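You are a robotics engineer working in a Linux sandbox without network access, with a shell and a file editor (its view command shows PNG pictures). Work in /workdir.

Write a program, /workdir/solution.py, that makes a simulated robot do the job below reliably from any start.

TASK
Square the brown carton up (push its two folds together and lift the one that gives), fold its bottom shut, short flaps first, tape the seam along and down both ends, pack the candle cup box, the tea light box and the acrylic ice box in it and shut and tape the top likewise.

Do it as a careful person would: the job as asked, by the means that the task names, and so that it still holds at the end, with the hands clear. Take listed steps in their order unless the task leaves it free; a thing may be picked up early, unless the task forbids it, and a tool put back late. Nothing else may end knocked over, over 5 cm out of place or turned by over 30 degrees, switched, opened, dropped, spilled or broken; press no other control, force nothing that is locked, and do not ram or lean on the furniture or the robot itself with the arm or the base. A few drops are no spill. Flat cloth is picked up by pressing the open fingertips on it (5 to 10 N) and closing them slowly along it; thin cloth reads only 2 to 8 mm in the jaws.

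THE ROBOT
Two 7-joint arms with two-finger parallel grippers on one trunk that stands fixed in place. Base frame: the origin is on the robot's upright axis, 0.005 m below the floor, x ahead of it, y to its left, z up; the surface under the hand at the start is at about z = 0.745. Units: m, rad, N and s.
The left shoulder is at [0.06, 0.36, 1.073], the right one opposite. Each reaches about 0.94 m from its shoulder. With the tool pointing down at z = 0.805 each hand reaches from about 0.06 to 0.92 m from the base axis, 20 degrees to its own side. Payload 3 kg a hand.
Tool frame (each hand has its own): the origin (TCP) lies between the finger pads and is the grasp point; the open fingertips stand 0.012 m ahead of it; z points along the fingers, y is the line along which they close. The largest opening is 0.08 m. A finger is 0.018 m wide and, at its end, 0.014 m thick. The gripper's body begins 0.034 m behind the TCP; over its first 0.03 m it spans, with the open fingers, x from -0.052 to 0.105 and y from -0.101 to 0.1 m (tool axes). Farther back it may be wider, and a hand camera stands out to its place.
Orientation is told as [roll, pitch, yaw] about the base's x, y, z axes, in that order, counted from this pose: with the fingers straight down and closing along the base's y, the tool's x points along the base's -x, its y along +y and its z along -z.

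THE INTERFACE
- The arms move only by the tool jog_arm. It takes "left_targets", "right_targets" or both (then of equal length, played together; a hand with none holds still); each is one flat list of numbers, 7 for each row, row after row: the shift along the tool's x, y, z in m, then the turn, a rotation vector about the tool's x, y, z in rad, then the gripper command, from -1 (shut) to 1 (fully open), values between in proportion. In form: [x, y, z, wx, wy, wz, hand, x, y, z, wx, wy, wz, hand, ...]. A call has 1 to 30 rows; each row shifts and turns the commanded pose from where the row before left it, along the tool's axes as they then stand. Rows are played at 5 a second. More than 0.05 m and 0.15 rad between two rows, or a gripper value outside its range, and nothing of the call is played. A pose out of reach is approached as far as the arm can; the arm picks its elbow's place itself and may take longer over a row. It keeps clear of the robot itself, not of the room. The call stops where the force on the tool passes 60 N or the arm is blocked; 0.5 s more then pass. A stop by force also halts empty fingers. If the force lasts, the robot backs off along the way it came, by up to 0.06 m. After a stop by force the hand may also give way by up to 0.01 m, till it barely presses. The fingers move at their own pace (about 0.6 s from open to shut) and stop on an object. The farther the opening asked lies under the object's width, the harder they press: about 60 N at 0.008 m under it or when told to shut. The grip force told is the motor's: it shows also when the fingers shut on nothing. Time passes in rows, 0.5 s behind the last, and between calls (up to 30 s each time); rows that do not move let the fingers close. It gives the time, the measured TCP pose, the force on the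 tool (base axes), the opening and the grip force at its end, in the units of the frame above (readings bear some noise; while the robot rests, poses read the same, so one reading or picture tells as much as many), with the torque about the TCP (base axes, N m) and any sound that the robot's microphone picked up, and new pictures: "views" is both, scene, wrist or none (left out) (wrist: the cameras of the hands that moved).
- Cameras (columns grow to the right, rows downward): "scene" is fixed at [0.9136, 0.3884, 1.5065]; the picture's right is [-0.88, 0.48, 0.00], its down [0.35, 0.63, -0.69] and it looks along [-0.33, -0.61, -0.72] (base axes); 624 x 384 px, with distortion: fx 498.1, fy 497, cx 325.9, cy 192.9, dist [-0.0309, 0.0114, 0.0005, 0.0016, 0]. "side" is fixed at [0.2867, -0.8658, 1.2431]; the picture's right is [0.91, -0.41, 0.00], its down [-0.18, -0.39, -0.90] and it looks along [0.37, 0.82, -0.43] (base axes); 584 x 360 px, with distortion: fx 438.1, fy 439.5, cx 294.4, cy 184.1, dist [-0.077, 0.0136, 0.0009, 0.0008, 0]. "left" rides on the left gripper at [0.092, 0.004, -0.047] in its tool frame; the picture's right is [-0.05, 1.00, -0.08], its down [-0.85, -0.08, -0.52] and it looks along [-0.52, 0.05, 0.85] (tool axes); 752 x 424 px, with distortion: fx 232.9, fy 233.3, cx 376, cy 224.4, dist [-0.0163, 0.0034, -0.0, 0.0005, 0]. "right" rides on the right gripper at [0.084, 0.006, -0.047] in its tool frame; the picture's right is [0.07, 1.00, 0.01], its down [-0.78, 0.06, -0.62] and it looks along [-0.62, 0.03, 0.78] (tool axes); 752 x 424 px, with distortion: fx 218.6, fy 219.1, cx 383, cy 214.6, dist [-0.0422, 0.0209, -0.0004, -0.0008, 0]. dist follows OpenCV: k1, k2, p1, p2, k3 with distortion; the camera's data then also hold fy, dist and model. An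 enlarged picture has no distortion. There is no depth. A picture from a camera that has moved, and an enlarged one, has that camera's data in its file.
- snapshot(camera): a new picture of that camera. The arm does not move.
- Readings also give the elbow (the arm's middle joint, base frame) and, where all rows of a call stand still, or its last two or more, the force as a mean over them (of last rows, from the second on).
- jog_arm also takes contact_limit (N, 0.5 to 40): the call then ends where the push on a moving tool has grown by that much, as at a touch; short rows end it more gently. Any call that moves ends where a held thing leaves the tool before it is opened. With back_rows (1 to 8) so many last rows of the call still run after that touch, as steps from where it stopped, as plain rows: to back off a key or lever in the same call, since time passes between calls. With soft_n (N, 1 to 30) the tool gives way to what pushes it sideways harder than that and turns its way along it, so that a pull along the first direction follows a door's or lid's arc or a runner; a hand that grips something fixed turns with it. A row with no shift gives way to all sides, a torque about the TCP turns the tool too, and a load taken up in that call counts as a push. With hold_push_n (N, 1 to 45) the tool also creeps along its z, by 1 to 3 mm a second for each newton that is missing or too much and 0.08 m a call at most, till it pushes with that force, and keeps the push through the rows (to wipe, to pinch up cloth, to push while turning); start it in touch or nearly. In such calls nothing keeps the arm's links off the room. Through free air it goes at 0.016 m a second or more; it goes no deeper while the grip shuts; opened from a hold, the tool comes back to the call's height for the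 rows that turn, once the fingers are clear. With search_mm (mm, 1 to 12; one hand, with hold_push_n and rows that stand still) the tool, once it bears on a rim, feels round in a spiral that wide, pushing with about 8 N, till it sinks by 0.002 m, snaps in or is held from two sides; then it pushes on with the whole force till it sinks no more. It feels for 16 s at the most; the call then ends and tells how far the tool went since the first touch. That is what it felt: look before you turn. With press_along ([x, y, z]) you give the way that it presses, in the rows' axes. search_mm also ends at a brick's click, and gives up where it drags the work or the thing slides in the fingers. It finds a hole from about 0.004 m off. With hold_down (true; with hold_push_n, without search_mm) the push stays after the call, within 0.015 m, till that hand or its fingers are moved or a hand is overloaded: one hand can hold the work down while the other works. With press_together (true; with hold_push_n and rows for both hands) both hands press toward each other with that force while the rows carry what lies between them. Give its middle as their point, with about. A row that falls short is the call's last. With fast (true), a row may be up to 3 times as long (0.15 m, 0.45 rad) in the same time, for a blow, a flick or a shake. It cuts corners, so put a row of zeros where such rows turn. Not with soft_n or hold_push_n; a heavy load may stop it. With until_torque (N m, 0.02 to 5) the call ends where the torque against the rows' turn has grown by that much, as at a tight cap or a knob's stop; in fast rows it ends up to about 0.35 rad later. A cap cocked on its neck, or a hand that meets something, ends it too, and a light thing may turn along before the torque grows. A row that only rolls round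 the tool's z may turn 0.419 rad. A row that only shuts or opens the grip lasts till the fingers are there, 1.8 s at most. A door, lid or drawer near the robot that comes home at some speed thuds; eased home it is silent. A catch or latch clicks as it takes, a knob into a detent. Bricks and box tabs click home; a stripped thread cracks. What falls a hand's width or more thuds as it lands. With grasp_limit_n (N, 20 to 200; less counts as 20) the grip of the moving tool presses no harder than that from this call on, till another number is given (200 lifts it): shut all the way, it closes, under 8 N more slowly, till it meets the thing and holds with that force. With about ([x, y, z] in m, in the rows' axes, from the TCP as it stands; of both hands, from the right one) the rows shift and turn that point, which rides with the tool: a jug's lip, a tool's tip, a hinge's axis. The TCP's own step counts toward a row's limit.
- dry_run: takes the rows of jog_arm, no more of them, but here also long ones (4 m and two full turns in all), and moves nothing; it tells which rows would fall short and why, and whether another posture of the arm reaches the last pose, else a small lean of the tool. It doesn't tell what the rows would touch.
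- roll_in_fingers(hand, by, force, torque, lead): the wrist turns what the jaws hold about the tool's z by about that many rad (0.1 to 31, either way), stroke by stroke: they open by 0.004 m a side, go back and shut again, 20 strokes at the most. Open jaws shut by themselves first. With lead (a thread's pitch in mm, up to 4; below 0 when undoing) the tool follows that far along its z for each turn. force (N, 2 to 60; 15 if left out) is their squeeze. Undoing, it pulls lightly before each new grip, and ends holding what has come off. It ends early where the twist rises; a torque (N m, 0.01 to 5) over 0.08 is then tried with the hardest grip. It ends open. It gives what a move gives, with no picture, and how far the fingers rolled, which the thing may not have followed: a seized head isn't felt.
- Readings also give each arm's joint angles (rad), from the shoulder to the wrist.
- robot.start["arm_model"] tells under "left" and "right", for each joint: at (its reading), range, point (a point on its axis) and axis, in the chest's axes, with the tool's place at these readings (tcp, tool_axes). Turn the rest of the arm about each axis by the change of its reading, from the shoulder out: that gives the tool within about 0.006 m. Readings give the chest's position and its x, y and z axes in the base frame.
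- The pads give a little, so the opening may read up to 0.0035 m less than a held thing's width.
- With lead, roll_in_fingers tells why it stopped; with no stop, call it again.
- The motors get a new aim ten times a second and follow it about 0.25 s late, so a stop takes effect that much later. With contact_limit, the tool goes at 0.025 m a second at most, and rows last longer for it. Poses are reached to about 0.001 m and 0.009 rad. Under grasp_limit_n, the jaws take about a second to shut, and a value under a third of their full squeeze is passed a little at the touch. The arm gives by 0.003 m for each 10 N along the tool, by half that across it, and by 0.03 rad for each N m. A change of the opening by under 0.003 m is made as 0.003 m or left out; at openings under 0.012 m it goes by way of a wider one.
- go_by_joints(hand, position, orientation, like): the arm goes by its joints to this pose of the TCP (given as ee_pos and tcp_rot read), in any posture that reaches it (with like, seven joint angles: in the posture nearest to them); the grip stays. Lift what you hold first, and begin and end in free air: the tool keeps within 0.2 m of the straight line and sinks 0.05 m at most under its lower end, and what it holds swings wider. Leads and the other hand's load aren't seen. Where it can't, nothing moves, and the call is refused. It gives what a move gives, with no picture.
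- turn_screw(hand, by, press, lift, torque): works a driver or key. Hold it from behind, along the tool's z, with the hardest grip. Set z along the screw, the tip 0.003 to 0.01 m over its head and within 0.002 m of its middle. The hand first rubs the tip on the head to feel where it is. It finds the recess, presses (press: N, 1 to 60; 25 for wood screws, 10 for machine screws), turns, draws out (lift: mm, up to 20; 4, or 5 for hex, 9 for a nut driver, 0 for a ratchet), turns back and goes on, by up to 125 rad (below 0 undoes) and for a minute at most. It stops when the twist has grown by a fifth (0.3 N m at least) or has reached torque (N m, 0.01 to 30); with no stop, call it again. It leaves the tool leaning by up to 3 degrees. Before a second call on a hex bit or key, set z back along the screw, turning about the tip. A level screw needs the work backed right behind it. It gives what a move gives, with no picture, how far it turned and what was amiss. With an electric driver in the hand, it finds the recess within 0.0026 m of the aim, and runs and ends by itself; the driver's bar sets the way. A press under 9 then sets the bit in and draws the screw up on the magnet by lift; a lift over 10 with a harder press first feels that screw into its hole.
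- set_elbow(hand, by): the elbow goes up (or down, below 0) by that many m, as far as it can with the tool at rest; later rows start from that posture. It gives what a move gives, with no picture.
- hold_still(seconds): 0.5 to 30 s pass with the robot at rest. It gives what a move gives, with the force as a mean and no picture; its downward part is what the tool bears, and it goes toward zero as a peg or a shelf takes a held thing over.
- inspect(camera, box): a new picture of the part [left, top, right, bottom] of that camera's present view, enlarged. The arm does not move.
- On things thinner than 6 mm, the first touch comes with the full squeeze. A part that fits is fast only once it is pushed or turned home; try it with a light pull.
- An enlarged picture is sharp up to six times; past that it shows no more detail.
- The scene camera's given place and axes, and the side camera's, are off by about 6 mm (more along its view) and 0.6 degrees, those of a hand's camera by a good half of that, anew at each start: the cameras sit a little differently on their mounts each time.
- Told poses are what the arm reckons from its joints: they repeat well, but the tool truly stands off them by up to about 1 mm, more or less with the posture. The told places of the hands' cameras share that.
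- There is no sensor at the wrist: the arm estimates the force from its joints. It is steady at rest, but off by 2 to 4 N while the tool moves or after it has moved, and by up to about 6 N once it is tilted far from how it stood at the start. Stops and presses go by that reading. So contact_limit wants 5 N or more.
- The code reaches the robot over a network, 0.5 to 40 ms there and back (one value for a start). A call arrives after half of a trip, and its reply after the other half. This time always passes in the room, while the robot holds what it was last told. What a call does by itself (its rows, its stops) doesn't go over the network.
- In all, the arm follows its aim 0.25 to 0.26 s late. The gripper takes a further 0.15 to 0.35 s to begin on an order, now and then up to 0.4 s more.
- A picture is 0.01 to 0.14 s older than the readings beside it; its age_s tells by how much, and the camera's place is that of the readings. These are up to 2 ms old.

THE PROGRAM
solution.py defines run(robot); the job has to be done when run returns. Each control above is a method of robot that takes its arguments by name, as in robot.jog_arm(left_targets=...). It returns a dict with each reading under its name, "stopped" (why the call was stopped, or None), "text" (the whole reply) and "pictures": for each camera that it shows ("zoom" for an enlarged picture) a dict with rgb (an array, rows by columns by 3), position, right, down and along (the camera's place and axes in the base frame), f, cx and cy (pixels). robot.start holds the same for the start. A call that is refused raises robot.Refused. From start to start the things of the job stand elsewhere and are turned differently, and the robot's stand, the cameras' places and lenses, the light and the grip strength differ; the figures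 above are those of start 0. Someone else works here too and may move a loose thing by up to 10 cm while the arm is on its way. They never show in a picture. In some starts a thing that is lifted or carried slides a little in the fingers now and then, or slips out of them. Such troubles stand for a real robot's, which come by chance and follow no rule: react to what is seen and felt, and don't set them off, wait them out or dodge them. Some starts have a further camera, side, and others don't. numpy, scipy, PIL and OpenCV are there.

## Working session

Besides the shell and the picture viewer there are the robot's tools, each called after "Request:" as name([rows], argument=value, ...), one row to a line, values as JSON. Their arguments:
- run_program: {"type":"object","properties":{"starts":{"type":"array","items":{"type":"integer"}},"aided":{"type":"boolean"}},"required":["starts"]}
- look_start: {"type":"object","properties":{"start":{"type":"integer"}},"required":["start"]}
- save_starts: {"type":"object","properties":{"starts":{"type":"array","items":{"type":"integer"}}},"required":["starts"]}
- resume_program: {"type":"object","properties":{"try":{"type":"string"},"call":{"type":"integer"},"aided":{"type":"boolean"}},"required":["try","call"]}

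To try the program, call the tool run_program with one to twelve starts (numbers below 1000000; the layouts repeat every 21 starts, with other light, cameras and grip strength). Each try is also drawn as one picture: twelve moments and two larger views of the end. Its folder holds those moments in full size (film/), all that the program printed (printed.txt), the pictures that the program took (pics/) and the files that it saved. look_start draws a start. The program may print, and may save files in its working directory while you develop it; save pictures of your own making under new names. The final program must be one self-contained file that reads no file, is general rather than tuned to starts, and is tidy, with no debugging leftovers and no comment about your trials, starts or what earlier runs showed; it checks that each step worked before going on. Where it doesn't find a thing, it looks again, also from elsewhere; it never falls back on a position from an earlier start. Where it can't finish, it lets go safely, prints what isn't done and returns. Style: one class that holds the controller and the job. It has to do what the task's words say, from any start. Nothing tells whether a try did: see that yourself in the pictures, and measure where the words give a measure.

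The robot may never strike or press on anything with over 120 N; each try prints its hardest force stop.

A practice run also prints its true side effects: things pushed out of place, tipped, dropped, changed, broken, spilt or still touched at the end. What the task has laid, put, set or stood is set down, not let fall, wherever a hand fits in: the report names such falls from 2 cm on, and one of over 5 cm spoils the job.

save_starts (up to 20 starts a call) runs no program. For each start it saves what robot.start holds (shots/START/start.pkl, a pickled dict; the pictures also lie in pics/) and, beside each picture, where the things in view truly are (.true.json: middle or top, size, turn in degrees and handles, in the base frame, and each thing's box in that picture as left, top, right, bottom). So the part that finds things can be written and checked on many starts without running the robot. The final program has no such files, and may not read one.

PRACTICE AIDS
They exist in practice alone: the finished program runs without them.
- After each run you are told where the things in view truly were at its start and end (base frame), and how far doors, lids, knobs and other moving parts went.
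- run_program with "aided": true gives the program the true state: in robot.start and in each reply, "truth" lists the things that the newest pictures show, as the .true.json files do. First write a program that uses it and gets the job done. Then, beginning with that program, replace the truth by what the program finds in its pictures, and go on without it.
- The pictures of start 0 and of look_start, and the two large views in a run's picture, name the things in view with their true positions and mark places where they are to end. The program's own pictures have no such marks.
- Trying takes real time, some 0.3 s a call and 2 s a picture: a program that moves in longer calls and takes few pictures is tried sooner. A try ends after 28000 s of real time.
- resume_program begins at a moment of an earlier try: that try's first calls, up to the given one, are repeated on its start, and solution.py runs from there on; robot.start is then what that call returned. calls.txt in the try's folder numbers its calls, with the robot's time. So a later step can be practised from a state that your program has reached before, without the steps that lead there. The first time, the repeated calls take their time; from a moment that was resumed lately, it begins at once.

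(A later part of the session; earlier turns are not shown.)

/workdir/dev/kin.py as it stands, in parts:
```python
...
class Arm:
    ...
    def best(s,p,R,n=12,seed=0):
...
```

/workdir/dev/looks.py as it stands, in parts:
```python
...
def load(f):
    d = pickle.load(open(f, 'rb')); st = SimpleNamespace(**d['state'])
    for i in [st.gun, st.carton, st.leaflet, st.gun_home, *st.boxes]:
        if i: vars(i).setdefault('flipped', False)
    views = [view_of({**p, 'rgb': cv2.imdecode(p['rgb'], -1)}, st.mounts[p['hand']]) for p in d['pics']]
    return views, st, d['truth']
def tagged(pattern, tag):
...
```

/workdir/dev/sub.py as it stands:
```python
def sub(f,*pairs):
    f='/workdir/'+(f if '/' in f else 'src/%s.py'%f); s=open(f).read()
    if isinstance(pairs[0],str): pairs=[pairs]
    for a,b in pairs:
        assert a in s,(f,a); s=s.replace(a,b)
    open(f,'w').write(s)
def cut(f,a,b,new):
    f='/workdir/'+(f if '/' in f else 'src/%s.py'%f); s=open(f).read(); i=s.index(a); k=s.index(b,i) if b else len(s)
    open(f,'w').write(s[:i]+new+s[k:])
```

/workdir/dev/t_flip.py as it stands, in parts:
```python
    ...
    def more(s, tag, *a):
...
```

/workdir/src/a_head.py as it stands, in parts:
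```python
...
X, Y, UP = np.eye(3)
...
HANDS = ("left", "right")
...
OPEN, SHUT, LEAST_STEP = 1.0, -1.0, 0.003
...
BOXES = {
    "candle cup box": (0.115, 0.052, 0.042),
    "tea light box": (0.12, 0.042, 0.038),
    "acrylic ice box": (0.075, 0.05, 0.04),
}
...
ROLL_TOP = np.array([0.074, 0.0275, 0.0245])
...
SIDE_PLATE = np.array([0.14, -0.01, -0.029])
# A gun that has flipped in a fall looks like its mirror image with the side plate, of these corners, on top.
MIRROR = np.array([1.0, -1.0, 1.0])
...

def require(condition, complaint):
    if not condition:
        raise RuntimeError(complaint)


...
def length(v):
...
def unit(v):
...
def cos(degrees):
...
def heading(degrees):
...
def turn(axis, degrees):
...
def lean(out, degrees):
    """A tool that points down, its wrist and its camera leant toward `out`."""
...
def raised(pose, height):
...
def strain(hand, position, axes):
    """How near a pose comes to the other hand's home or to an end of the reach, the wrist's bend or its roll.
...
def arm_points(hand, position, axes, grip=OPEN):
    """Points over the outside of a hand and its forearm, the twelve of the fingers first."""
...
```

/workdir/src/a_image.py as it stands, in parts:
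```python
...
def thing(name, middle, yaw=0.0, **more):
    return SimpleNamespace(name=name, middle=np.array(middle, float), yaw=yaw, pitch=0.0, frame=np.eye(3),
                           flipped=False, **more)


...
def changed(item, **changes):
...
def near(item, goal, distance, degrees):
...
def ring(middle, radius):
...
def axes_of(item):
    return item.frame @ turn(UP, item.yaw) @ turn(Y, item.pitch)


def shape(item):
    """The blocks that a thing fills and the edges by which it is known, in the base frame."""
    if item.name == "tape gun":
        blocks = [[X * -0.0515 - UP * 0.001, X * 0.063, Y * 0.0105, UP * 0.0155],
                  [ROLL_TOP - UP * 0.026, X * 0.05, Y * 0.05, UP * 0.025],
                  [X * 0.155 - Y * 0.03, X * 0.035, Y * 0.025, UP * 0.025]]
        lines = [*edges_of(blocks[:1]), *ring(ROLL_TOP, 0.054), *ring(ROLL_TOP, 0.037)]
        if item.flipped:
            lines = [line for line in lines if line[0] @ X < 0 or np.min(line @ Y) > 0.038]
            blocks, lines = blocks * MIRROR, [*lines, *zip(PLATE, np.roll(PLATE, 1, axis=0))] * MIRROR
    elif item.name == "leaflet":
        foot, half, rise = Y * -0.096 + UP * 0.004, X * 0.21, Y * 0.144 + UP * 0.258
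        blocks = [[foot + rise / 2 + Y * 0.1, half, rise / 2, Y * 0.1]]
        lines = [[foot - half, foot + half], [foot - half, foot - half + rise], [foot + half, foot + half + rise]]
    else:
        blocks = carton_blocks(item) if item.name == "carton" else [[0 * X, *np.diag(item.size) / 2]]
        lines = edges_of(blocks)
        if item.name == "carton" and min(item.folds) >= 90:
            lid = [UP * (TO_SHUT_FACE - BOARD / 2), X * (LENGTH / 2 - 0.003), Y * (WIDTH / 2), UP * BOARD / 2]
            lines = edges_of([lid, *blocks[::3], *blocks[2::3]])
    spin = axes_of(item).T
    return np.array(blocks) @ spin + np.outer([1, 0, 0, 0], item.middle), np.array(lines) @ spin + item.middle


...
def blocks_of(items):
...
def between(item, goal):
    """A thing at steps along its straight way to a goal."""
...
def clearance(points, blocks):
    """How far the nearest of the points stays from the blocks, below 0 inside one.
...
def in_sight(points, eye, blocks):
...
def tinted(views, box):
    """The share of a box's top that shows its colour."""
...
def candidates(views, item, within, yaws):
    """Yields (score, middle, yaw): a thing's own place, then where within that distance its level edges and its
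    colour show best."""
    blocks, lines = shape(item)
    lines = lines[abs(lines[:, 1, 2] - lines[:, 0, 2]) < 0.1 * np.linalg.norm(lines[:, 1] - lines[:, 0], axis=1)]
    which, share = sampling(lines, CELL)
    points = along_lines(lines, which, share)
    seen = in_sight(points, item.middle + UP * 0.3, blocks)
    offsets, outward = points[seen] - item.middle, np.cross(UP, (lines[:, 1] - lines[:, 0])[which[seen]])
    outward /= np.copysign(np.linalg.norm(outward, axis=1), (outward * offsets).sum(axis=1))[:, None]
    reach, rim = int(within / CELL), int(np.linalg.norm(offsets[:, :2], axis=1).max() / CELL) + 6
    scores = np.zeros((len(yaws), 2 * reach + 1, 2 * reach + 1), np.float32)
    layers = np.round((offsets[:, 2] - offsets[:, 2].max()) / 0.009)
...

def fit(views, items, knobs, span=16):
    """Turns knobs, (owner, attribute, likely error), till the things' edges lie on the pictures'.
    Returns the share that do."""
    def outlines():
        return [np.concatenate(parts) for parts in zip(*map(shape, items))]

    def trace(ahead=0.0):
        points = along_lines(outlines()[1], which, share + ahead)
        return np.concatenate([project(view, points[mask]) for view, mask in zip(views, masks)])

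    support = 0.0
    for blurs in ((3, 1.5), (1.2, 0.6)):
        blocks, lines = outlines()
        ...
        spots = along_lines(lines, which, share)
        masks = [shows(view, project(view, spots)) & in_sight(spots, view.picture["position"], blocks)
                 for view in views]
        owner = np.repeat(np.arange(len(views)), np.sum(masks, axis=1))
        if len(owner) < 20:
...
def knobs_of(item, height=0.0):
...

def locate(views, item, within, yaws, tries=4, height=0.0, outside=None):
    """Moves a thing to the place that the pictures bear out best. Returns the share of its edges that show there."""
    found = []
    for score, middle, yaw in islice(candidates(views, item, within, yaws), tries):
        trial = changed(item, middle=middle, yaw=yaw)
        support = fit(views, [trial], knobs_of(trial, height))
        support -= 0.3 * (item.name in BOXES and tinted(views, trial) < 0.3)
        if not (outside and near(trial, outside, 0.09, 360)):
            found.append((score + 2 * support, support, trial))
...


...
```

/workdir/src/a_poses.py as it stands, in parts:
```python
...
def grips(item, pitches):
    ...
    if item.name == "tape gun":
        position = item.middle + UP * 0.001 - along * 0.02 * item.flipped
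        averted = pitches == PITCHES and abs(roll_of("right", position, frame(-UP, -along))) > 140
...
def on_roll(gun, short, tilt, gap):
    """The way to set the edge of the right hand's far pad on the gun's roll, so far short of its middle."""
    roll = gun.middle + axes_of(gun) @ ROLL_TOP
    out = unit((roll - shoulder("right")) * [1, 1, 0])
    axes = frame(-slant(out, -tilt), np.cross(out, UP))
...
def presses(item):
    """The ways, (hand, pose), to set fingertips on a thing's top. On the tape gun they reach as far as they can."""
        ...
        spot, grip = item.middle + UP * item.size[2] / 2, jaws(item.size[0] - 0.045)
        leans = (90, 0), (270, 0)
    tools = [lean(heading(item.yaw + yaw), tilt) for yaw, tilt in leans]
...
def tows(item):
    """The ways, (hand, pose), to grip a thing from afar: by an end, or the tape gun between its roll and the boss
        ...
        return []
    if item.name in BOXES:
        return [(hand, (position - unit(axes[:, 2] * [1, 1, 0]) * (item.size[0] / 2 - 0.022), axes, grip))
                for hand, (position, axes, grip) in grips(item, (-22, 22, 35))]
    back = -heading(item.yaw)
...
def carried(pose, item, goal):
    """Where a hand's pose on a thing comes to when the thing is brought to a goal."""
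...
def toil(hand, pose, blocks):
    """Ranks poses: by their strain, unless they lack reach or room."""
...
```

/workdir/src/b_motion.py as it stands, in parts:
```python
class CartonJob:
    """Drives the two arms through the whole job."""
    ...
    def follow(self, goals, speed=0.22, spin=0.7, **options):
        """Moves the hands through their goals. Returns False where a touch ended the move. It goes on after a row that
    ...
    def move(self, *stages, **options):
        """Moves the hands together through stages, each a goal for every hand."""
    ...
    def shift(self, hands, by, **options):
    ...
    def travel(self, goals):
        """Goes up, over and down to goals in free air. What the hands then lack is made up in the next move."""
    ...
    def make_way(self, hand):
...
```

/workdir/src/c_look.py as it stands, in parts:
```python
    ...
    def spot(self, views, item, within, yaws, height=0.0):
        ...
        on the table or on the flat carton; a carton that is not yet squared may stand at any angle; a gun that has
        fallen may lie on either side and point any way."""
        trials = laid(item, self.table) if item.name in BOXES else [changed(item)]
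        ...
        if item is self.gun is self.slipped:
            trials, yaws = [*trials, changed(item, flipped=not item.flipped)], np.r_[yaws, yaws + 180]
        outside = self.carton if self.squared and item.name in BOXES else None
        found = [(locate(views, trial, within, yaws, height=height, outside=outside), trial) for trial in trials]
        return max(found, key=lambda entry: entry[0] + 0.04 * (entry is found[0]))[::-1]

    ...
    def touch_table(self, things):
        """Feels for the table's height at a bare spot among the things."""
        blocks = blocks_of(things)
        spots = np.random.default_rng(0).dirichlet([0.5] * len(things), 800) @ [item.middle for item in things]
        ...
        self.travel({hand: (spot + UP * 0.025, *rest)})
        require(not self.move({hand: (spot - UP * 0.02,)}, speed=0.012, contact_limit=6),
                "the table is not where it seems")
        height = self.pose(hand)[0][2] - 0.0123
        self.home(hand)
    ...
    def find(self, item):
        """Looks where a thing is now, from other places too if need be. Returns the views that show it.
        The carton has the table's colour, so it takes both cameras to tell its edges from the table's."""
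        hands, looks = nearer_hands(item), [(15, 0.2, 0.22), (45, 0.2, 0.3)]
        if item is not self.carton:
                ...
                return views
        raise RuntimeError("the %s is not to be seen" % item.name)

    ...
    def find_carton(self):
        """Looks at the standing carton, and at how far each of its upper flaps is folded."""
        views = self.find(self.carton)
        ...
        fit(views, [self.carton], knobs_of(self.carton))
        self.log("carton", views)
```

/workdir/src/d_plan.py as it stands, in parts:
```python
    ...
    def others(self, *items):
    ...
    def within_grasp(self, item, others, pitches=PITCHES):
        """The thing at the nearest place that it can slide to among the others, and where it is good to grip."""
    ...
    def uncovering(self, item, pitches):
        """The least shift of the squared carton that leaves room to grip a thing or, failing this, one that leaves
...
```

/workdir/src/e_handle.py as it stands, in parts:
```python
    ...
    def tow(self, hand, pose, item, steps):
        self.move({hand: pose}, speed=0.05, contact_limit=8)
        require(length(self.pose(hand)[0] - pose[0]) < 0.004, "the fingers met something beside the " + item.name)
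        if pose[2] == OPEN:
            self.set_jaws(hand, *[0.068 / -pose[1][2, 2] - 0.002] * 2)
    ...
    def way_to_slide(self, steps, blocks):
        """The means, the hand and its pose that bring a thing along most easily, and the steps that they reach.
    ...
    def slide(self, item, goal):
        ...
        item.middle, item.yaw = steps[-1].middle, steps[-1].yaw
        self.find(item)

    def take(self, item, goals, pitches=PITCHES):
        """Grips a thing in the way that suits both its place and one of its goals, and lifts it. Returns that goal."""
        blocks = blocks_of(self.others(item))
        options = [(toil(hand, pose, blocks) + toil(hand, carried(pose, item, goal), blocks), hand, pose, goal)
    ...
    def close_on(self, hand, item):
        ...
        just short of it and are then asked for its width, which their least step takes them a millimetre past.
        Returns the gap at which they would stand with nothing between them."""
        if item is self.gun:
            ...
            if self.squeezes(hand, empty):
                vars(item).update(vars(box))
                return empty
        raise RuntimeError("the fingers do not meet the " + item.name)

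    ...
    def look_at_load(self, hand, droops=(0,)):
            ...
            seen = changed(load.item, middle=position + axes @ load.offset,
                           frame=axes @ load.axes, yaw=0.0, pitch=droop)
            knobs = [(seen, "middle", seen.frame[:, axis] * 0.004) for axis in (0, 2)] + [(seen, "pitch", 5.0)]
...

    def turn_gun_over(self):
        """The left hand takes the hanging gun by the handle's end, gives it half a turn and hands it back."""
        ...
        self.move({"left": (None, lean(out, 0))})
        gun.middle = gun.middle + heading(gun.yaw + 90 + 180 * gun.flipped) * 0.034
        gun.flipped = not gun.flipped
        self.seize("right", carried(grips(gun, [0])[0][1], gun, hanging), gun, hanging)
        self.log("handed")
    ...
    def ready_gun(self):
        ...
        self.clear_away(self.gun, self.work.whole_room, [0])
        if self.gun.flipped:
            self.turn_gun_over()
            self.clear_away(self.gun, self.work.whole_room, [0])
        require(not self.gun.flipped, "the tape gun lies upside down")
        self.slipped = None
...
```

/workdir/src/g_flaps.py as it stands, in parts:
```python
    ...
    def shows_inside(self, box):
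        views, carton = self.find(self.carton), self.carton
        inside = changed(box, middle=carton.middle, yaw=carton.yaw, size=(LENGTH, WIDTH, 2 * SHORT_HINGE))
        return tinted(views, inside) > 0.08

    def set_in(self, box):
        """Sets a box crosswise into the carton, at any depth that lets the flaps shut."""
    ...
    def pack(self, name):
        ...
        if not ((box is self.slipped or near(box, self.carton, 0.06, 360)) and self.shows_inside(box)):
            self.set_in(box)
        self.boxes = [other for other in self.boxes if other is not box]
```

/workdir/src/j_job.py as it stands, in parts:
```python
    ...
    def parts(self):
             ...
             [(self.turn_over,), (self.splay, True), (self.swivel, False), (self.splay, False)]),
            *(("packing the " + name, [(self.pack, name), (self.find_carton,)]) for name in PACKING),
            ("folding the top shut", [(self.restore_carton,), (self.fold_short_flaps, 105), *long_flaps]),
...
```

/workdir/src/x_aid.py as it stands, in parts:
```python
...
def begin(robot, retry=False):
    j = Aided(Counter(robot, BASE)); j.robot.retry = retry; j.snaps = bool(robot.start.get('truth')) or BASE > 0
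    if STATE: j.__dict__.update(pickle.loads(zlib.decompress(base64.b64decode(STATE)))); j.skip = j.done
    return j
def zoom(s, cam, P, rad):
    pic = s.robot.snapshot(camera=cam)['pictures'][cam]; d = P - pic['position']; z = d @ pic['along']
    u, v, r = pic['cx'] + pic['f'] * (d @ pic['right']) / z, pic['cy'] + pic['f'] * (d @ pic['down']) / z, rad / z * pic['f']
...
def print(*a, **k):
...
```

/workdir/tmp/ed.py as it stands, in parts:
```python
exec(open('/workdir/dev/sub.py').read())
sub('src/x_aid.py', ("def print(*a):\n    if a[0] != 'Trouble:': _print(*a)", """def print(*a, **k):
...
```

View /workdir/tmp/a.png

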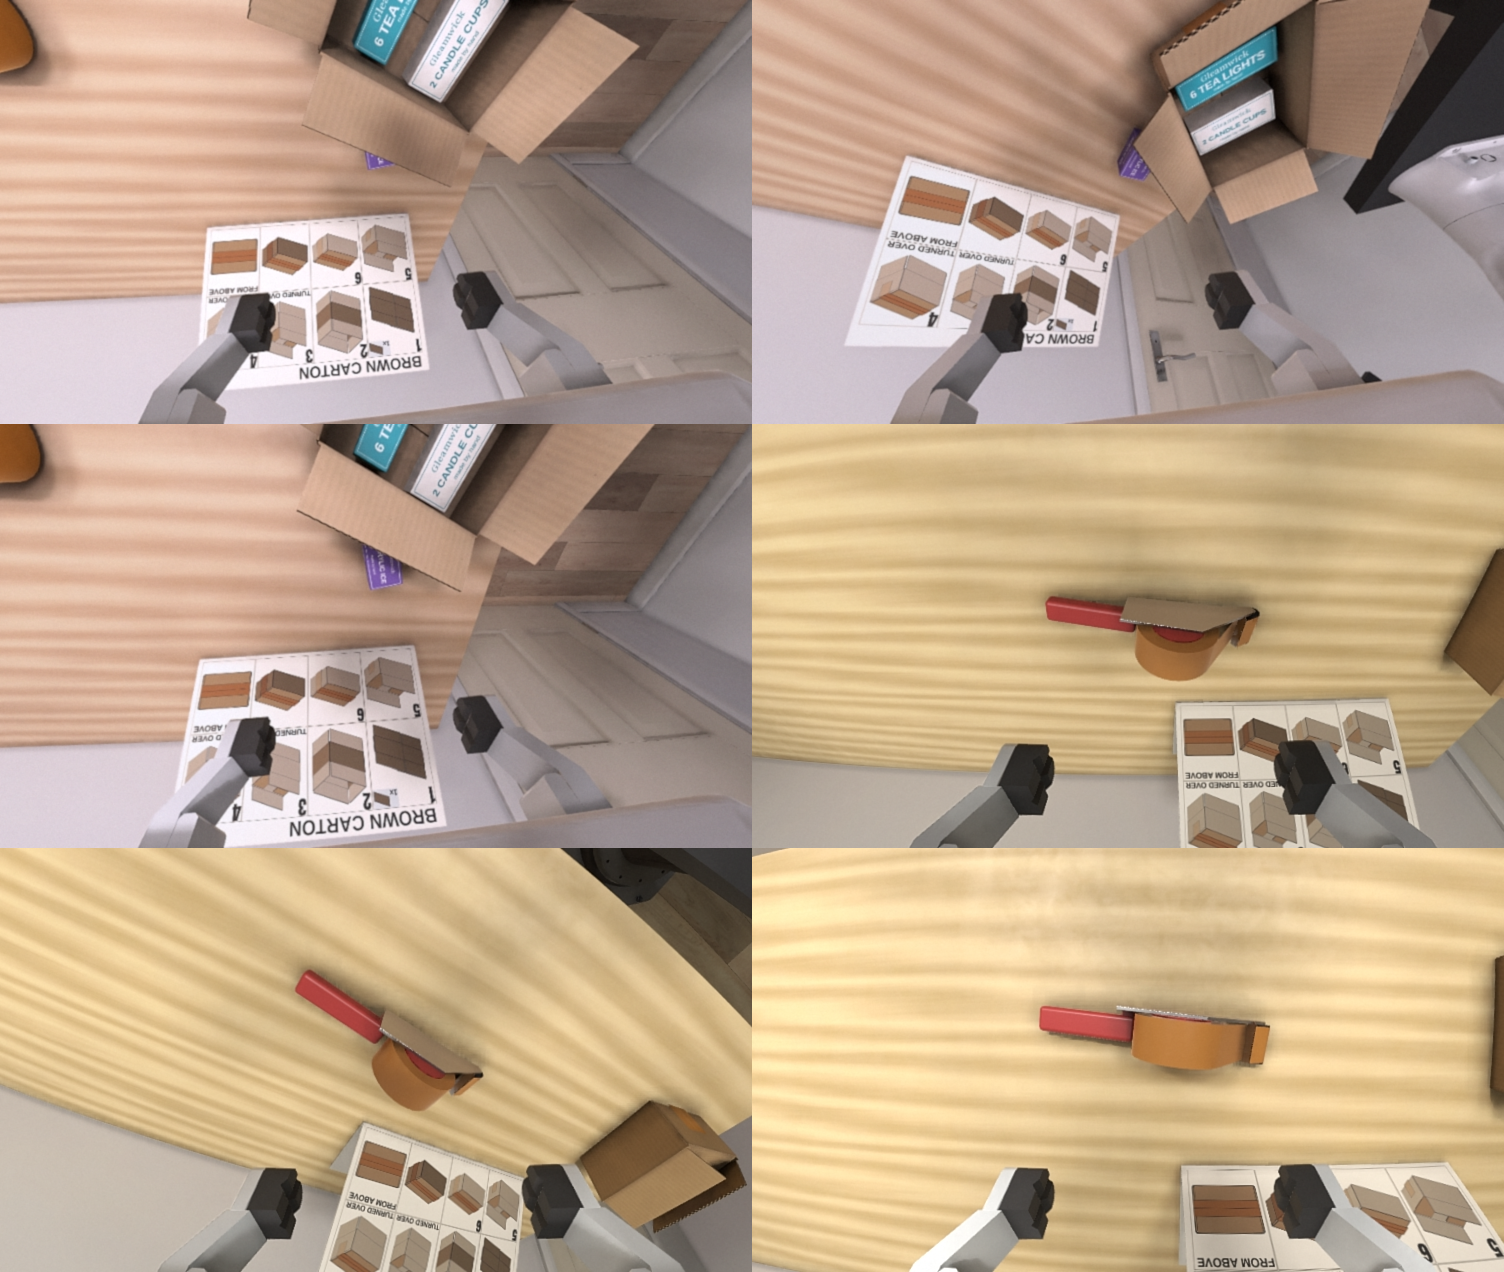

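```bash
cd /workdir && grep -n "flipped\|MIRROR" src/*.py dev/*.py | cut -c1-110; cat > tmp/e.py <<'E'
exec(open('dev/sub.py').read())
sub('c_look', '''        """Feels for the table's height at a bare spot among the things."""
''', '''        """Feels for the table's height at a bare spot among the things. A touch is true if the hand sinks no more."""
''')
sub('c_look', '''        require(not self.move({hand: (spot - UP * 0.02,)}, speed=0.012, contact_limit=6),
                "the table is not where it seems")
''', '''        while self.pose(hand)[0][2] < self.aim[hand][0][2] + 0.002:
            require(not self.move({hand: (spot - UP * 0.02,)}, speed=0.012, contact_limit=6),
                    "the table is not where it seems")
            self.shift([hand], UP * -0.0035, speed=0.012)
''')
# load detection
sub('e_handle', '''        Returns the gap at which they would stand with nothing between them."""''',
 '''        Returns the gap at which they count as empty."""''')
sub('e_handle', '''                vars(item).update(vars(box))
                return empty
''', '''                vars(item).update(vars(box))
                return (empty + self.gap(hand)) / 2 - 0.00015
''')
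sub('g_flaps', '''        views, carton = self.find(self.carton), self.carton
        inside''', '''        views, carton = self.find_carton(), self.carton
        inside''')
sub('g_flaps', "tinted(views, inside) > 0.08", "tinted(views, inside) > 0.06")
sub('g_flaps', '''            self.set_in(box)
''', '''            self.set_in(box)
            require(self.shows_inside(box), "the %s is not in the carton" % name)
''')
sub('c_look', '''        """Looks at the standing carton, and at how far each of its upper flaps is folded."""''',
 '''        """Looks at the standing carton, and at how far each of its upper flaps is folded. Returns the views."""''')
sub('c_look', '''        self.log("carton", views)
''', '''        self.log("carton", views)
        return views
''')
sub('j_job', '[(self.pack, name), (self.find_carton,)]', '[(self.pack, name)]')
# screens
sub('a_image', '''def fit(views, items, knobs, span=16):
    """Turns knobs, (owner, attribute, likely error), till the things' edges lie on the pictures'.
    Returns the share that do."""''', '''def fit(views, items, knobs, span=16, screens=()):
    """Turns knobs, (owner, attribute, likely error), till the things' edges lie on the pictures', as far as they are
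    in sight past the screens. Returns the share that do."""''')
sub('a_image', '''in_sight(spots, view.picture["position"], blocks)
''', '''in_sight(spots, view.picture["position"], [*blocks, *screens])
''')
sub('a_image', '''height=0.0, outside=None):
    """Moves a thing to the place that the pictures bear out best. Returns the share of its edges that show there."""
    found = []
''', '''height=0.0, beside=()):
    """Moves a thing to the place that the pictures bear out best, beside others that may hide a part of it.
    Returns the share of its edges that show there."""
    found, screens = [], [block for other in beside for block in shape(other)[0]]
''')
sub('a_image', "knobs_of(trial, height))", "knobs_of(trial, height), screens=screens)")
sub('a_image', "if not (outside and near(trial, outside, 0.09, 360)):", "if not any(near(trial, other, 0.09, 360) for other in beside):")
sub('c_look', '''        fallen may lie on either side and point any way."""''', '''        fallen may rest on any side and point any way."""''')
sub('c_look', '''            trials, yaws = [*trials, changed(item, flipped=not item.flipped)], np.r_[yaws, yaws + 180]
        outside = self.carton if self.squared and item.name in BOXES else None
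        found = [(locate(views, trial, within, yaws, height=height, outside=outside), trial) for trial in trials]
''', '''            trials += [changed(item, roll=roll, pitch=pitch, middle=np.r_[item.middle[:2], self.table + over])
                       for roll, pitch, over in GUN_RESTS if roll != item.roll]
            yaws = np.r_[yaws, yaws + 180]
        beside = [other for other in (self.carton, self.leaflet) if other and self.squared and item.name in BOXES]
        found = [(locate(views, trial, within, yaws, height=height, beside=beside), trial) for trial in trials]
''')
sub('c_look', '''        The carton has the table's colour, so it takes both cameras to tell its edges from the table's."""''',
 '''        The carton has the table's colour, so it takes both cameras to tell its edges from the table's.
        A box that does not show is taken to lie nearer the carton, where the flaps hide it."""''')
sub('c_look', '''        raise RuntimeError("the %s is not to be seen" % item.name)''', '''        if item.name in BOXES:
            item.middle = item.middle + (self.carton.middle - item.middle) * [0.2, 0.2, 0]
        raise RuntimeError("the %s is not to be seen" % item.name)''')
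# far boxes
sub('a_poses', "leans = (90, 0), (270, 0)", "leans = product((90, 270), (0, -20, 20, -35, 35))")
sub('e_handle', '''        self.move({hand: pose}, speed=0.05, contact_limit=8)
        require(length(self.pose(hand)[0] - pose[0]) < 0.004, "the fingers met something beside the " + item.name)
''', '''        require(self.move({hand: pose}, speed=0.05, contact_limit=8) or length(self.pose(hand)[0] - pose[0]) < 0.004,
                "the fingers met something beside the " + item.name)
''')
# the gun's rests
cut('a_head', "# A gun that has flipped", "\n\ndef require", '''# The corners of the gun's side plate. The ways in which it may rest after a fall: its roll, its pitch and its height.
PLATE = np.array([(x, y, -0.029) for x, y in ((0, -0.015), (0, 0.041), (0.103, 0.041), (0.182, -0.028),
                                              (0.175, -0.038), (0.13, -0.027))])
GUN_RESTS = ((0, 0, 0.029), (180, 0, 0.029), (-90, -21, 0.05), (90, -7, 0.024))
''')
sub('a_image', '''yaw=yaw, pitch=0.0, frame=np.eye(3),
                           flipped=False, **more)''', '''yaw=yaw, pitch=0.0, roll=0,
                           frame=np.eye(3), **more)''')
sub('a_image', "item.frame @ turn(UP, item.yaw) @ turn(Y, item.pitch)", 'item.frame @ Rotation.from_euler("ZYX", [item.yaw, item.pitch, item.roll], degrees=True).as_matrix()')
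cut('a_image', "        if item.flipped:", '    elif item.name == "leaflet"', '''        if item.roll:
            lines += [line for line in ring(ROLL_TOP * [1, 1, -1], 0.054) if np.min(line @ Y) > 0.038]
            lines += zip(PLATE, np.roll(PLATE, 1, axis=0))
''')
sub('a_poses', "along * 0.02 * item.flipped", "along * 0.02 * bool(item.roll)")
sub('a_poses', "roll = gun.middle + axes_of(gun) @ ROLL_TOP\n", "roll = gun.middle + axes_of(gun) @ (ROLL_TOP * [1, 1, cos(gun.roll)])\n")
sub('e_handle', '''heading(gun.yaw + 90 + 180 * gun.flipped) * 0.034
        gun.flipped = not gun.flipped
''', '''heading(gun.yaw + 90 + gun.roll) * 0.034
        gun.roll = 180 - gun.roll
''')
sub('e_handle', "        if self.gun.flipped:", "        if self.gun.roll:")
sub('e_handle', "require(not self.gun.flipped,", "require(not self.gun.roll,")
sub('e_handle', '''        self.find(item)
        for _ in range(6):
''', '''        self.find(item)
        if item.pitch:
            self.tip_gun()
        for _ in range(6):
''')
sub('e_handle', '''    def turn_gun_over(self):''', '''    def tip_gun(self):
        """Tips a gun that stands on its edge onto its side plate, with the back of a finger high on its roll."""
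        gun, face = self.gun, axes_of(self.gun)[:, 2]
        spot = np.r_[(gun.middle + axes_of(gun) @ (ROLL_TOP - X * 0.01) + face * 0.08)[:2], self.table + 0.097]
        hand, pose = min(((hand, (spot, lean(heading(gun.yaw + by), 0), OPEN)) for hand in HANDS for by in (0, 180)),
                         key=lambda way: toil(*way, blocks_of(self.others(gun))))
        self.make_way(hand)
        self.travel({hand: raised(pose, 0.06)})
        self.follow({hand: [(spot - face * aside + UP * up,)
                            for aside, up in ((0, 0), (0.022, 0), (0.056, 0.015), (0.1, 0.015))]}, speed=0.04)
        self.find(gun)
        require(not gun.pitch, "the tape gun stays on its edge")

    def turn_gun_over(self):''')
sub('x_aid', "j.skip = j.done\n", "j.skip = j.done\n    for i in [j.gun, j.carton, j.leaflet, j.gun_home, *j.boxes, *(vars(j.work).values() if j.work else [])]:\n        if hasattr(i, 'yaw'): vars(i).setdefault('roll', 0)\n")
E
python3 tmp/e.py; sed -i "s/vars(i).setdefault('flipped', False)/vars(i).setdefault('roll', 180 * vars(i).get('flipped', 0))/; s/for i in \[st.gun, st.carton, st.leaflet, st.gun_home, \*st.boxes\]:/for i in [st.gun, st.carton, st.leaflet, st.gun_home, *st.boxes, *(w for w in vars(st.work).values() if hasattr(w, 'yaw'))]:/" dev/looks.py; sed -n 62,78p src/a_head.py; grep -n "flipped" dev/*.py src/*.py
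```

```text
src/a_head.py:78:# A gun that has flipped in a fall looks like its mirror image with the side plate, of these 
src/a_head.py:79:MIRROR = np.array([1.0, -1.0, 1.0])
src/a_image.py:9:                           flipped=False, **more)
src/a_image.py:65:        if item.flipped:
src/a_image.py:67:            blocks, lines = blocks * MIRROR, [*lines, *zip(PLATE, np.roll(PLATE, 1, axis=0))
src/a_poses.py:162:        position = item.middle + UP * 0.001 - along * 0.02 * item.flipped
src/c_look.py:26:            trials, yaws = [*trials, changed(item, flipped=not item.flipped)], np.r_[yaws, ya
src/e_handle.py:244:        gun.middle = gun.middle + heading(gun.yaw + 90 + 180 * gun.flipped) * 0.034
src/e_handle.py:245:        gun.flipped = not gun.flipped
src/e_handle.py:257:        if self.gun.flipped:
src/e_handle.py:260:        require(not self.gun.flipped, "the tape gun lies upside down")
dev/looks.py:7:        if i: vars(i).setdefault('flipped', False)
dev/p4.py:4:    g=s.gun; g.middle=g.middle+heading(g.yaw-90)*0.034; g.flipped=False; s.txt+=' FLIP'
dev/p4.py:11:        g.middle=np.r_[c+rng.normal(0,0.1,2),j.table+0.029]; g.yaw=rng.uniform(-180,180); g.flipp
dev/p4.py:13:    at='%s %.0f %s'%(g.middle[:2],g.yaw,'F'*g.flipped); j.slipped=g
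dev/t_flip.py:17:        s.gun.flipped = False; s.slipped = s.gun; s.gun.yaw += 130; s.gun.middle = s.gun.midd
CELL = 0.003
SETTING, SQUEEZE, HANDLE = 7, 0.005, 0.022
HOLDING_FORCE, ROLLING_FORCE = 20, 8

# Points over a hand's body, camera and neck in the tool frame, and over the end of a forearm from the wrist's joint.
HAND = np.array([*product((-0.045, 0.03), (-0.101, -0.05, 0, 0.05, 0.101), (-0.034, -0.07, -0.11)),
                 *product((0.074, 0.111), (-0.022, 0.022), (-0.05, -0.086)),
                 *((*rim, z) for rim in ((0.06, 0), (0, 0.06), (-0.06, 0), (0, -0.06))
                   for z in (-0.16, -0.2, -0.24, -0.29))])
FOREARM = np.array([*product((0.04, -0.05, -0.14), (-0.045, 0.04, 0.125), (-0.04, 0.04))])
# The camera and the edges of a fingertip in the tool frame; three places on the tape gun, from where it is gripped.
CAMERA = np.array([0.088, 0.0, -0.047])
FINGERTIP = np.array([[0.0065, 0, 0.012], [-0.0065, 0, 0.012], [0.009, 0, 0.0095], [-0.009, 0, 0.0095]])
ROLL_TOP = np.array([0.074, 0.0275, 0.0245])
ROLLER = np.array([0.1807, -0.0327, 0.0])
SIDE_PLATE = np.array([0.14, -0.01, -0.029])
# The corners of the gun's side plate. The ways in which it may rest after a fall: its roll, its pitch and its height.
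dev/looks.py:7:        if i: vars(i).setdefault('roll', 180 * vars(i).get('flipped', 0))
dev/p4.py:4:    g=s.gun; g.middle=g.middle+heading(g.yaw-90)*0.034; g.flipped=False; s.txt+=' FLIP'
dev/p4.py:11:        g.middle=np.r_[c+rng.normal(0,0.1,2),j.table+0.029]; g.yaw=rng.uniform(-180,180); g.flipped=bool(rng.integers(2))
dev/p4.py:13:    at='%s %.0f %s'%(g.middle[:2],g.yaw,'F'*g.flipped); j.slipped=g
dev/t_flip.py:17:        s.gun.flipped = False; s.slipped = s.gun; s.gun.yaw += 130; s.gun.middle = s.gun.middle + [0.05, 0.06, 0]
```

```bash
cd /workdir && cat > tmp/e.py <<'E'
exec(open('dev/sub.py').read())
sub('e_handle', '''heading(gun.yaw + 90 + gun.roll) * 0.034
        gun.roll = 180 - gun.roll
''', '''axes_of(gun) @ Y * 0.034
        gun.roll = hanging.roll = 180 - gun.roll
''')
sub('e_handle', "frame=axes @ load.axes, yaw=0.0", "frame=axes @ load.axes @ turn(X, load.item.roll), yaw=0.0")
sub('a_image', "lines = lines[abs(lines[:, 1, 2] - lines[:, 0, 2]) < 0.1 * np.linalg.norm(lines[:, 1] - lines[:, 0], axis=1)]",
 "lines = lines[abs(unit(lines[:, 1] - lines[:, 0]) @ UP) < 0.1 - sin(item.pitch)]")
E
python3 tmp/e.py; sed -i 's/g.flipped=False/g.roll=0/; s/g.flipped=bool(rng.integers(2))/g.roll=180*int(rng.integers(2))/; s/g.flipped)/bool(g.roll))/' dev/p4.py; sed -i 's/s.gun.flipped = False/s.gun.roll = 0/' dev/t_flip.py; cat dev/t_flip.py
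cat > dev/s1.py <<'E'
exec(open('dev/looks.py').read())
import time
def job(st):
    j=CartonJob.__new__(CartonJob); j.__dict__.update(vars(st)); return j
for f,l in tagged(sys.argv[1],'found: tape gun'):
    views,st,truth=load(f)
    if st.slipped is not st.gun: continue
    if '164' in f and int(f.split('_')[-1][:-4])>440: continue
    j=job(st); t=time.time(); out=[]
    for roll,pitch,over in GUN_RESTS:
        g=changed(j.gun,roll=roll,pitch=pitch,middle=np.r_[j.gun.middle[:2],j.table+over])
        out.append('%.2f'%locate(views,g,0.22,g.yaw+np.arange(-90,270,3)))
    g,s=j.spot(views,j.gun,0.22,j.gun.yaw+np.arange(-90,90,3))
    print(f[14:],l[:70].strip(),'|',out,g.roll,np.round(g.middle+axes_of(g)@[0.037,0.0168,0],3),round(g.yaw),'%.1fs'%(time.time()-t))
E
OMP_NUM_THREADS=1 python3 dev/s1.py '13*' > tmp/o1 2>&1 & OMP_NUM_THREADS=1 timeout 200 python3 dev/s1.py '12[6-9]*' > tmp/o2 2>&1; wait; cat tmp/o1 tmp/o2
```

```text
def run(robot):
    s = begin(robot)
    log = Aided.log
    def more(s, tag, *a):
        log(s, tag, *a)
        if tag == 'handed':
            for cam in ('scene', 'side'):
                try: zoom(s, cam, s.pose('right')[0] + UP * 0.05, 0.2)
                except s.robot.Refused: pass
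            say(s.robot.truth.get('red tape gun'), s.pose('right')[0], s.pose('left')[0])
    Aided.log = more
    try:
        s.survey(); s.plan_work(); s.work.gun_way = NOWHERE; s.work.whole_room = NOWHERE
        s.find(s.gun)
        s.turn_gun_over()
        s.gun.roll = 0; s.slipped = s.gun; s.gun.yaw += 130; s.gun.middle = s.gun.middle + [0.05, 0.06, 0]
        s.put_gun_back(); s.home(*HANDS)
    except Exception: say(traceback.format_exc())
130_start17/look_65.pkl 65 found: tape gun off [-32.  22.   2.] yaw -2.1 support 0.65 | ['0.33', '0.64', '0.28', '0.32'] 180 [ 0.488 -0.488  0.76 ] 411 23.6s
130_start17/look_117.pkl 117 found: tape gun off [ 0. -1. -0.] yaw 0.1 support 0.85 | ['0.85', '0.37', '0.35', '0.31'] 0 [ 0.493 -0.484  0.76 ] 412 24.2s
131_start158/look_188.pkl 188 found: tape gun at [ 0.767 -0.471  0.769] 4.9 support 0.94 | ['0.94', '0.62', '0.46', '0.32'] 0 [ 0.803 -0.451  0.769] 5 24.1s
131_start161/look_252.pkl 252 found: tape gun at [ 0.474 -0.611  0.771] -8.5 support 0.89 | ['0.89', '0.43', '0.36', '0.30'] 0 [ 0.513 -0.6    0.771] -9 24.0s
131_start164/look_432.pkl 432 found: tape gun at [ 0.483 -0.577  0.759] 68.9 support 0.40 | ['0.40', '0.28', '0.34', '0.62'] 90 [ 0.495 -0.549  0.776] 74 24.4s
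131_start164/look_434.pkl 434 found: tape gun at [ 0.481 -0.581  0.759] 69.5 support 0.43 | ['0.36', '0.44', '0.32', '0.74'] 90 [ 0.494 -0.549  0.776] 74 22.6s
131_start164/look_436.pkl 436 found: tape gun at [ 0.483 -0.565  0.759] 73.1 support 0.40 | ['0.25', '0.37', '0.55', '0.75'] 90 [ 0.494 -0.548  0.776] 74 23.1s
```

```bash
cd /workdir && cat > dev/s2.py <<'E'
exec(open('dev/looks.py').read())
for f,l in tagged(sys.argv[1],'found: [cta][aec][nar]'):
    if 'carton' in l: continue
    views,st,truth=load(f)
    if not st.squared: continue
    j=CartonJob.__new__(CartonJob); j.__dict__.update(vars(st))
    b=[b for b in j.boxes if b.name in l][0]
    g,s=j.spot(views,b,0.22,b.yaw+np.arange(-90,90,3))
    old=float(re.search('support (\S+)',l)[1]); at=np.array(re.search(r'\[(.*)\]',l)[1].split(),float)
    if abs(s-old)>0.03 or length(at-g.middle)>0.002 or s<0.55: print(f[14:],l.strip()[:75],'|',np.round(g.middle,3),round(g.yaw),'%.2f'%s)
E
cat > tmp/p.py <<'E'
exec(open('dev/looks.py').read())
views,st,truth=load('runs/131_start163/look_308.pkl')
j=CartonJob.__new__(CartonJob); j.__dict__.update(vars(st))
b=j.boxes[0]; print(b.middle,b.yaw,j.uncovering(b,PITCHES))
goal=j.within_grasp(b,j.others(b)); print(goal.middle)
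bl=blocks_of(j.others(b)); steps=between(b,goal)
draw,hand,pose,st=j.way_to_slide(steps,bl); print(draw.__name__,hand,pose,len(st),len(steps))
for n,ways in(('tow',tows(b)),('press',presses(b))):
  for hand,pose in ways:
    if strain(hand,*pose[:2])<1.02: print(n,hand,np.round(pose[1][:,2],2),'%.3f'%strain(hand,*pose[:2]),np.round([clearance(arm_points(hand,*carried(pose,b,s)),bl) for s in steps],3))
E
OMP_NUM_THREADS=1 python3 dev/s2.py '131*' > tmp/o1 2>&1 & OMP_NUM_THREADS=1 python3 tmp/p.py; wait; cat tmp/o1
```

```text
[ 0.8625 -0.0193  0.7576] 79.67208561795438 None
[ 0.7925 -0.2193  0.7576]
drag right (array([ 0.8558, -0.0181,  0.7922]), array([[ 0.8059, -0.1793,  0.5643],
       [-0.1469, -0.9838, -0.1028],
       [ 0.5736,  0.    , -0.8192]]), 0.7500000000000002) 9 9
tow right [ 0.1   0.56 -0.82] 1.011 [0.01  0.004 0.022 0.024 0.018 0.034 0.038 0.042 0.047]
press left [ 0.56 -0.1  -0.82] 0.992 [-0.036 -0.035 -0.033 -0.029 -0.025 -0.025 -0.024 -0.003  0.008]
press right [ 0.56 -0.1  -0.82] 0.986 [-0.069 -0.053 -0.037 -0.045 -0.014 -0.018 -0.008  0.014  0.02 ]
press left [ 0.56 -0.1  -0.82] 0.992 [-0.036 -0.035 -0.033 -0.029 -0.025 -0.025 -0.024 -0.003  0.008]
press right [ 0.56 -0.1  -0.82] 0.986 [-0.069 -0.053 -0.037 -0.045 -0.014 -0.005 -0.013  0.004  0.009]
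/workdir/dev/s2.py:9: SyntaxWarning: invalid escape sequence '\S'
  old=float(re.search('support (\S+)',l)[1]); at=np.array(re.search(r'\[(.*)\]',l)[1].split(),float)
131_start162/look_381.pkl 381 found: acrylic ice box at [ 0.772 -0.042  0.764] 47.9 support 0.87 | [ 0.772 -0.042  0.764] 48 0.94
131_start162/look_392.pkl 392 found: acrylic ice box at [0.961 0.061 0.764] 94.3 support 0.23 | [ 0.994 -0.168  0.769] 128 -0.01
131_start162/look_394.pkl 394 found: acrylic ice box at [ 0.716 -0.037  0.764] 99.1 support 0.33 | [ 0.716 -0.036  0.764] 101 0.38
131_start162/look_396.pkl 396 found: acrylic ice box at [ 0.698 -0.036  0.764] 49.0 support 0.44 | [ 0.697 -0.036  0.764] 47 0.80
131_start162/look_404.pkl 404 found: acrylic ice box at [0.971 0.053 0.769] 93.5 support 0.24 | [ 0.989 -0.161  0.769] 128 -0.02
131_start162/look_406.pkl 406 found: acrylic ice box at [ 0.716 -0.036  0.764] 100.0 support 0.31 | [ 0.711 -0.045  0.769] 100 0.38
131_start162/look_408.pkl 408 found: acrylic ice box at [ 0.698 -0.036  0.764] 48.7 support 0.47 | [ 0.698 -0.036  0.764] 49 0.79
131_start162/look_416.pkl 416 found: acrylic ice box at [0.961 0.061 0.764] 98.1 support 0.21 | [ 0.994 -0.169  0.769] 128 -0.01
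131_start162/look_418.pkl 418 found: acrylic ice box at [ 0.715 -0.036  0.764] 101.0 support 0.33 | [ 0.715 -0.032  0.764] 102 0.36
131_start162/look_420.pkl 420 found: acrylic ice box at [ 0.698 -0.036  0.764] 48.7 support 0.44 | [ 0.697 -0.036  0.764] 47 0.81
131_start162/look_428.pkl 428 found: acrylic ice box at [0.97  0.053 0.769] 92.7 support 0.25 | [ 0.99  -0.162  0.769] 128 -0.01
131_start162/look_430.pkl 430 found: acrylic ice box at [ 0.717 -0.037  0.764] 99.7 support 0.31 | [ 0.71  -0.045  0.769] 100 0.39
131_start162/look_432.pkl 432 found: acrylic ice box at [ 0.698 -0.036  0.764] 48.5 support 0.49 | [ 0.698 -0.036  0.764] 49 0.83
```

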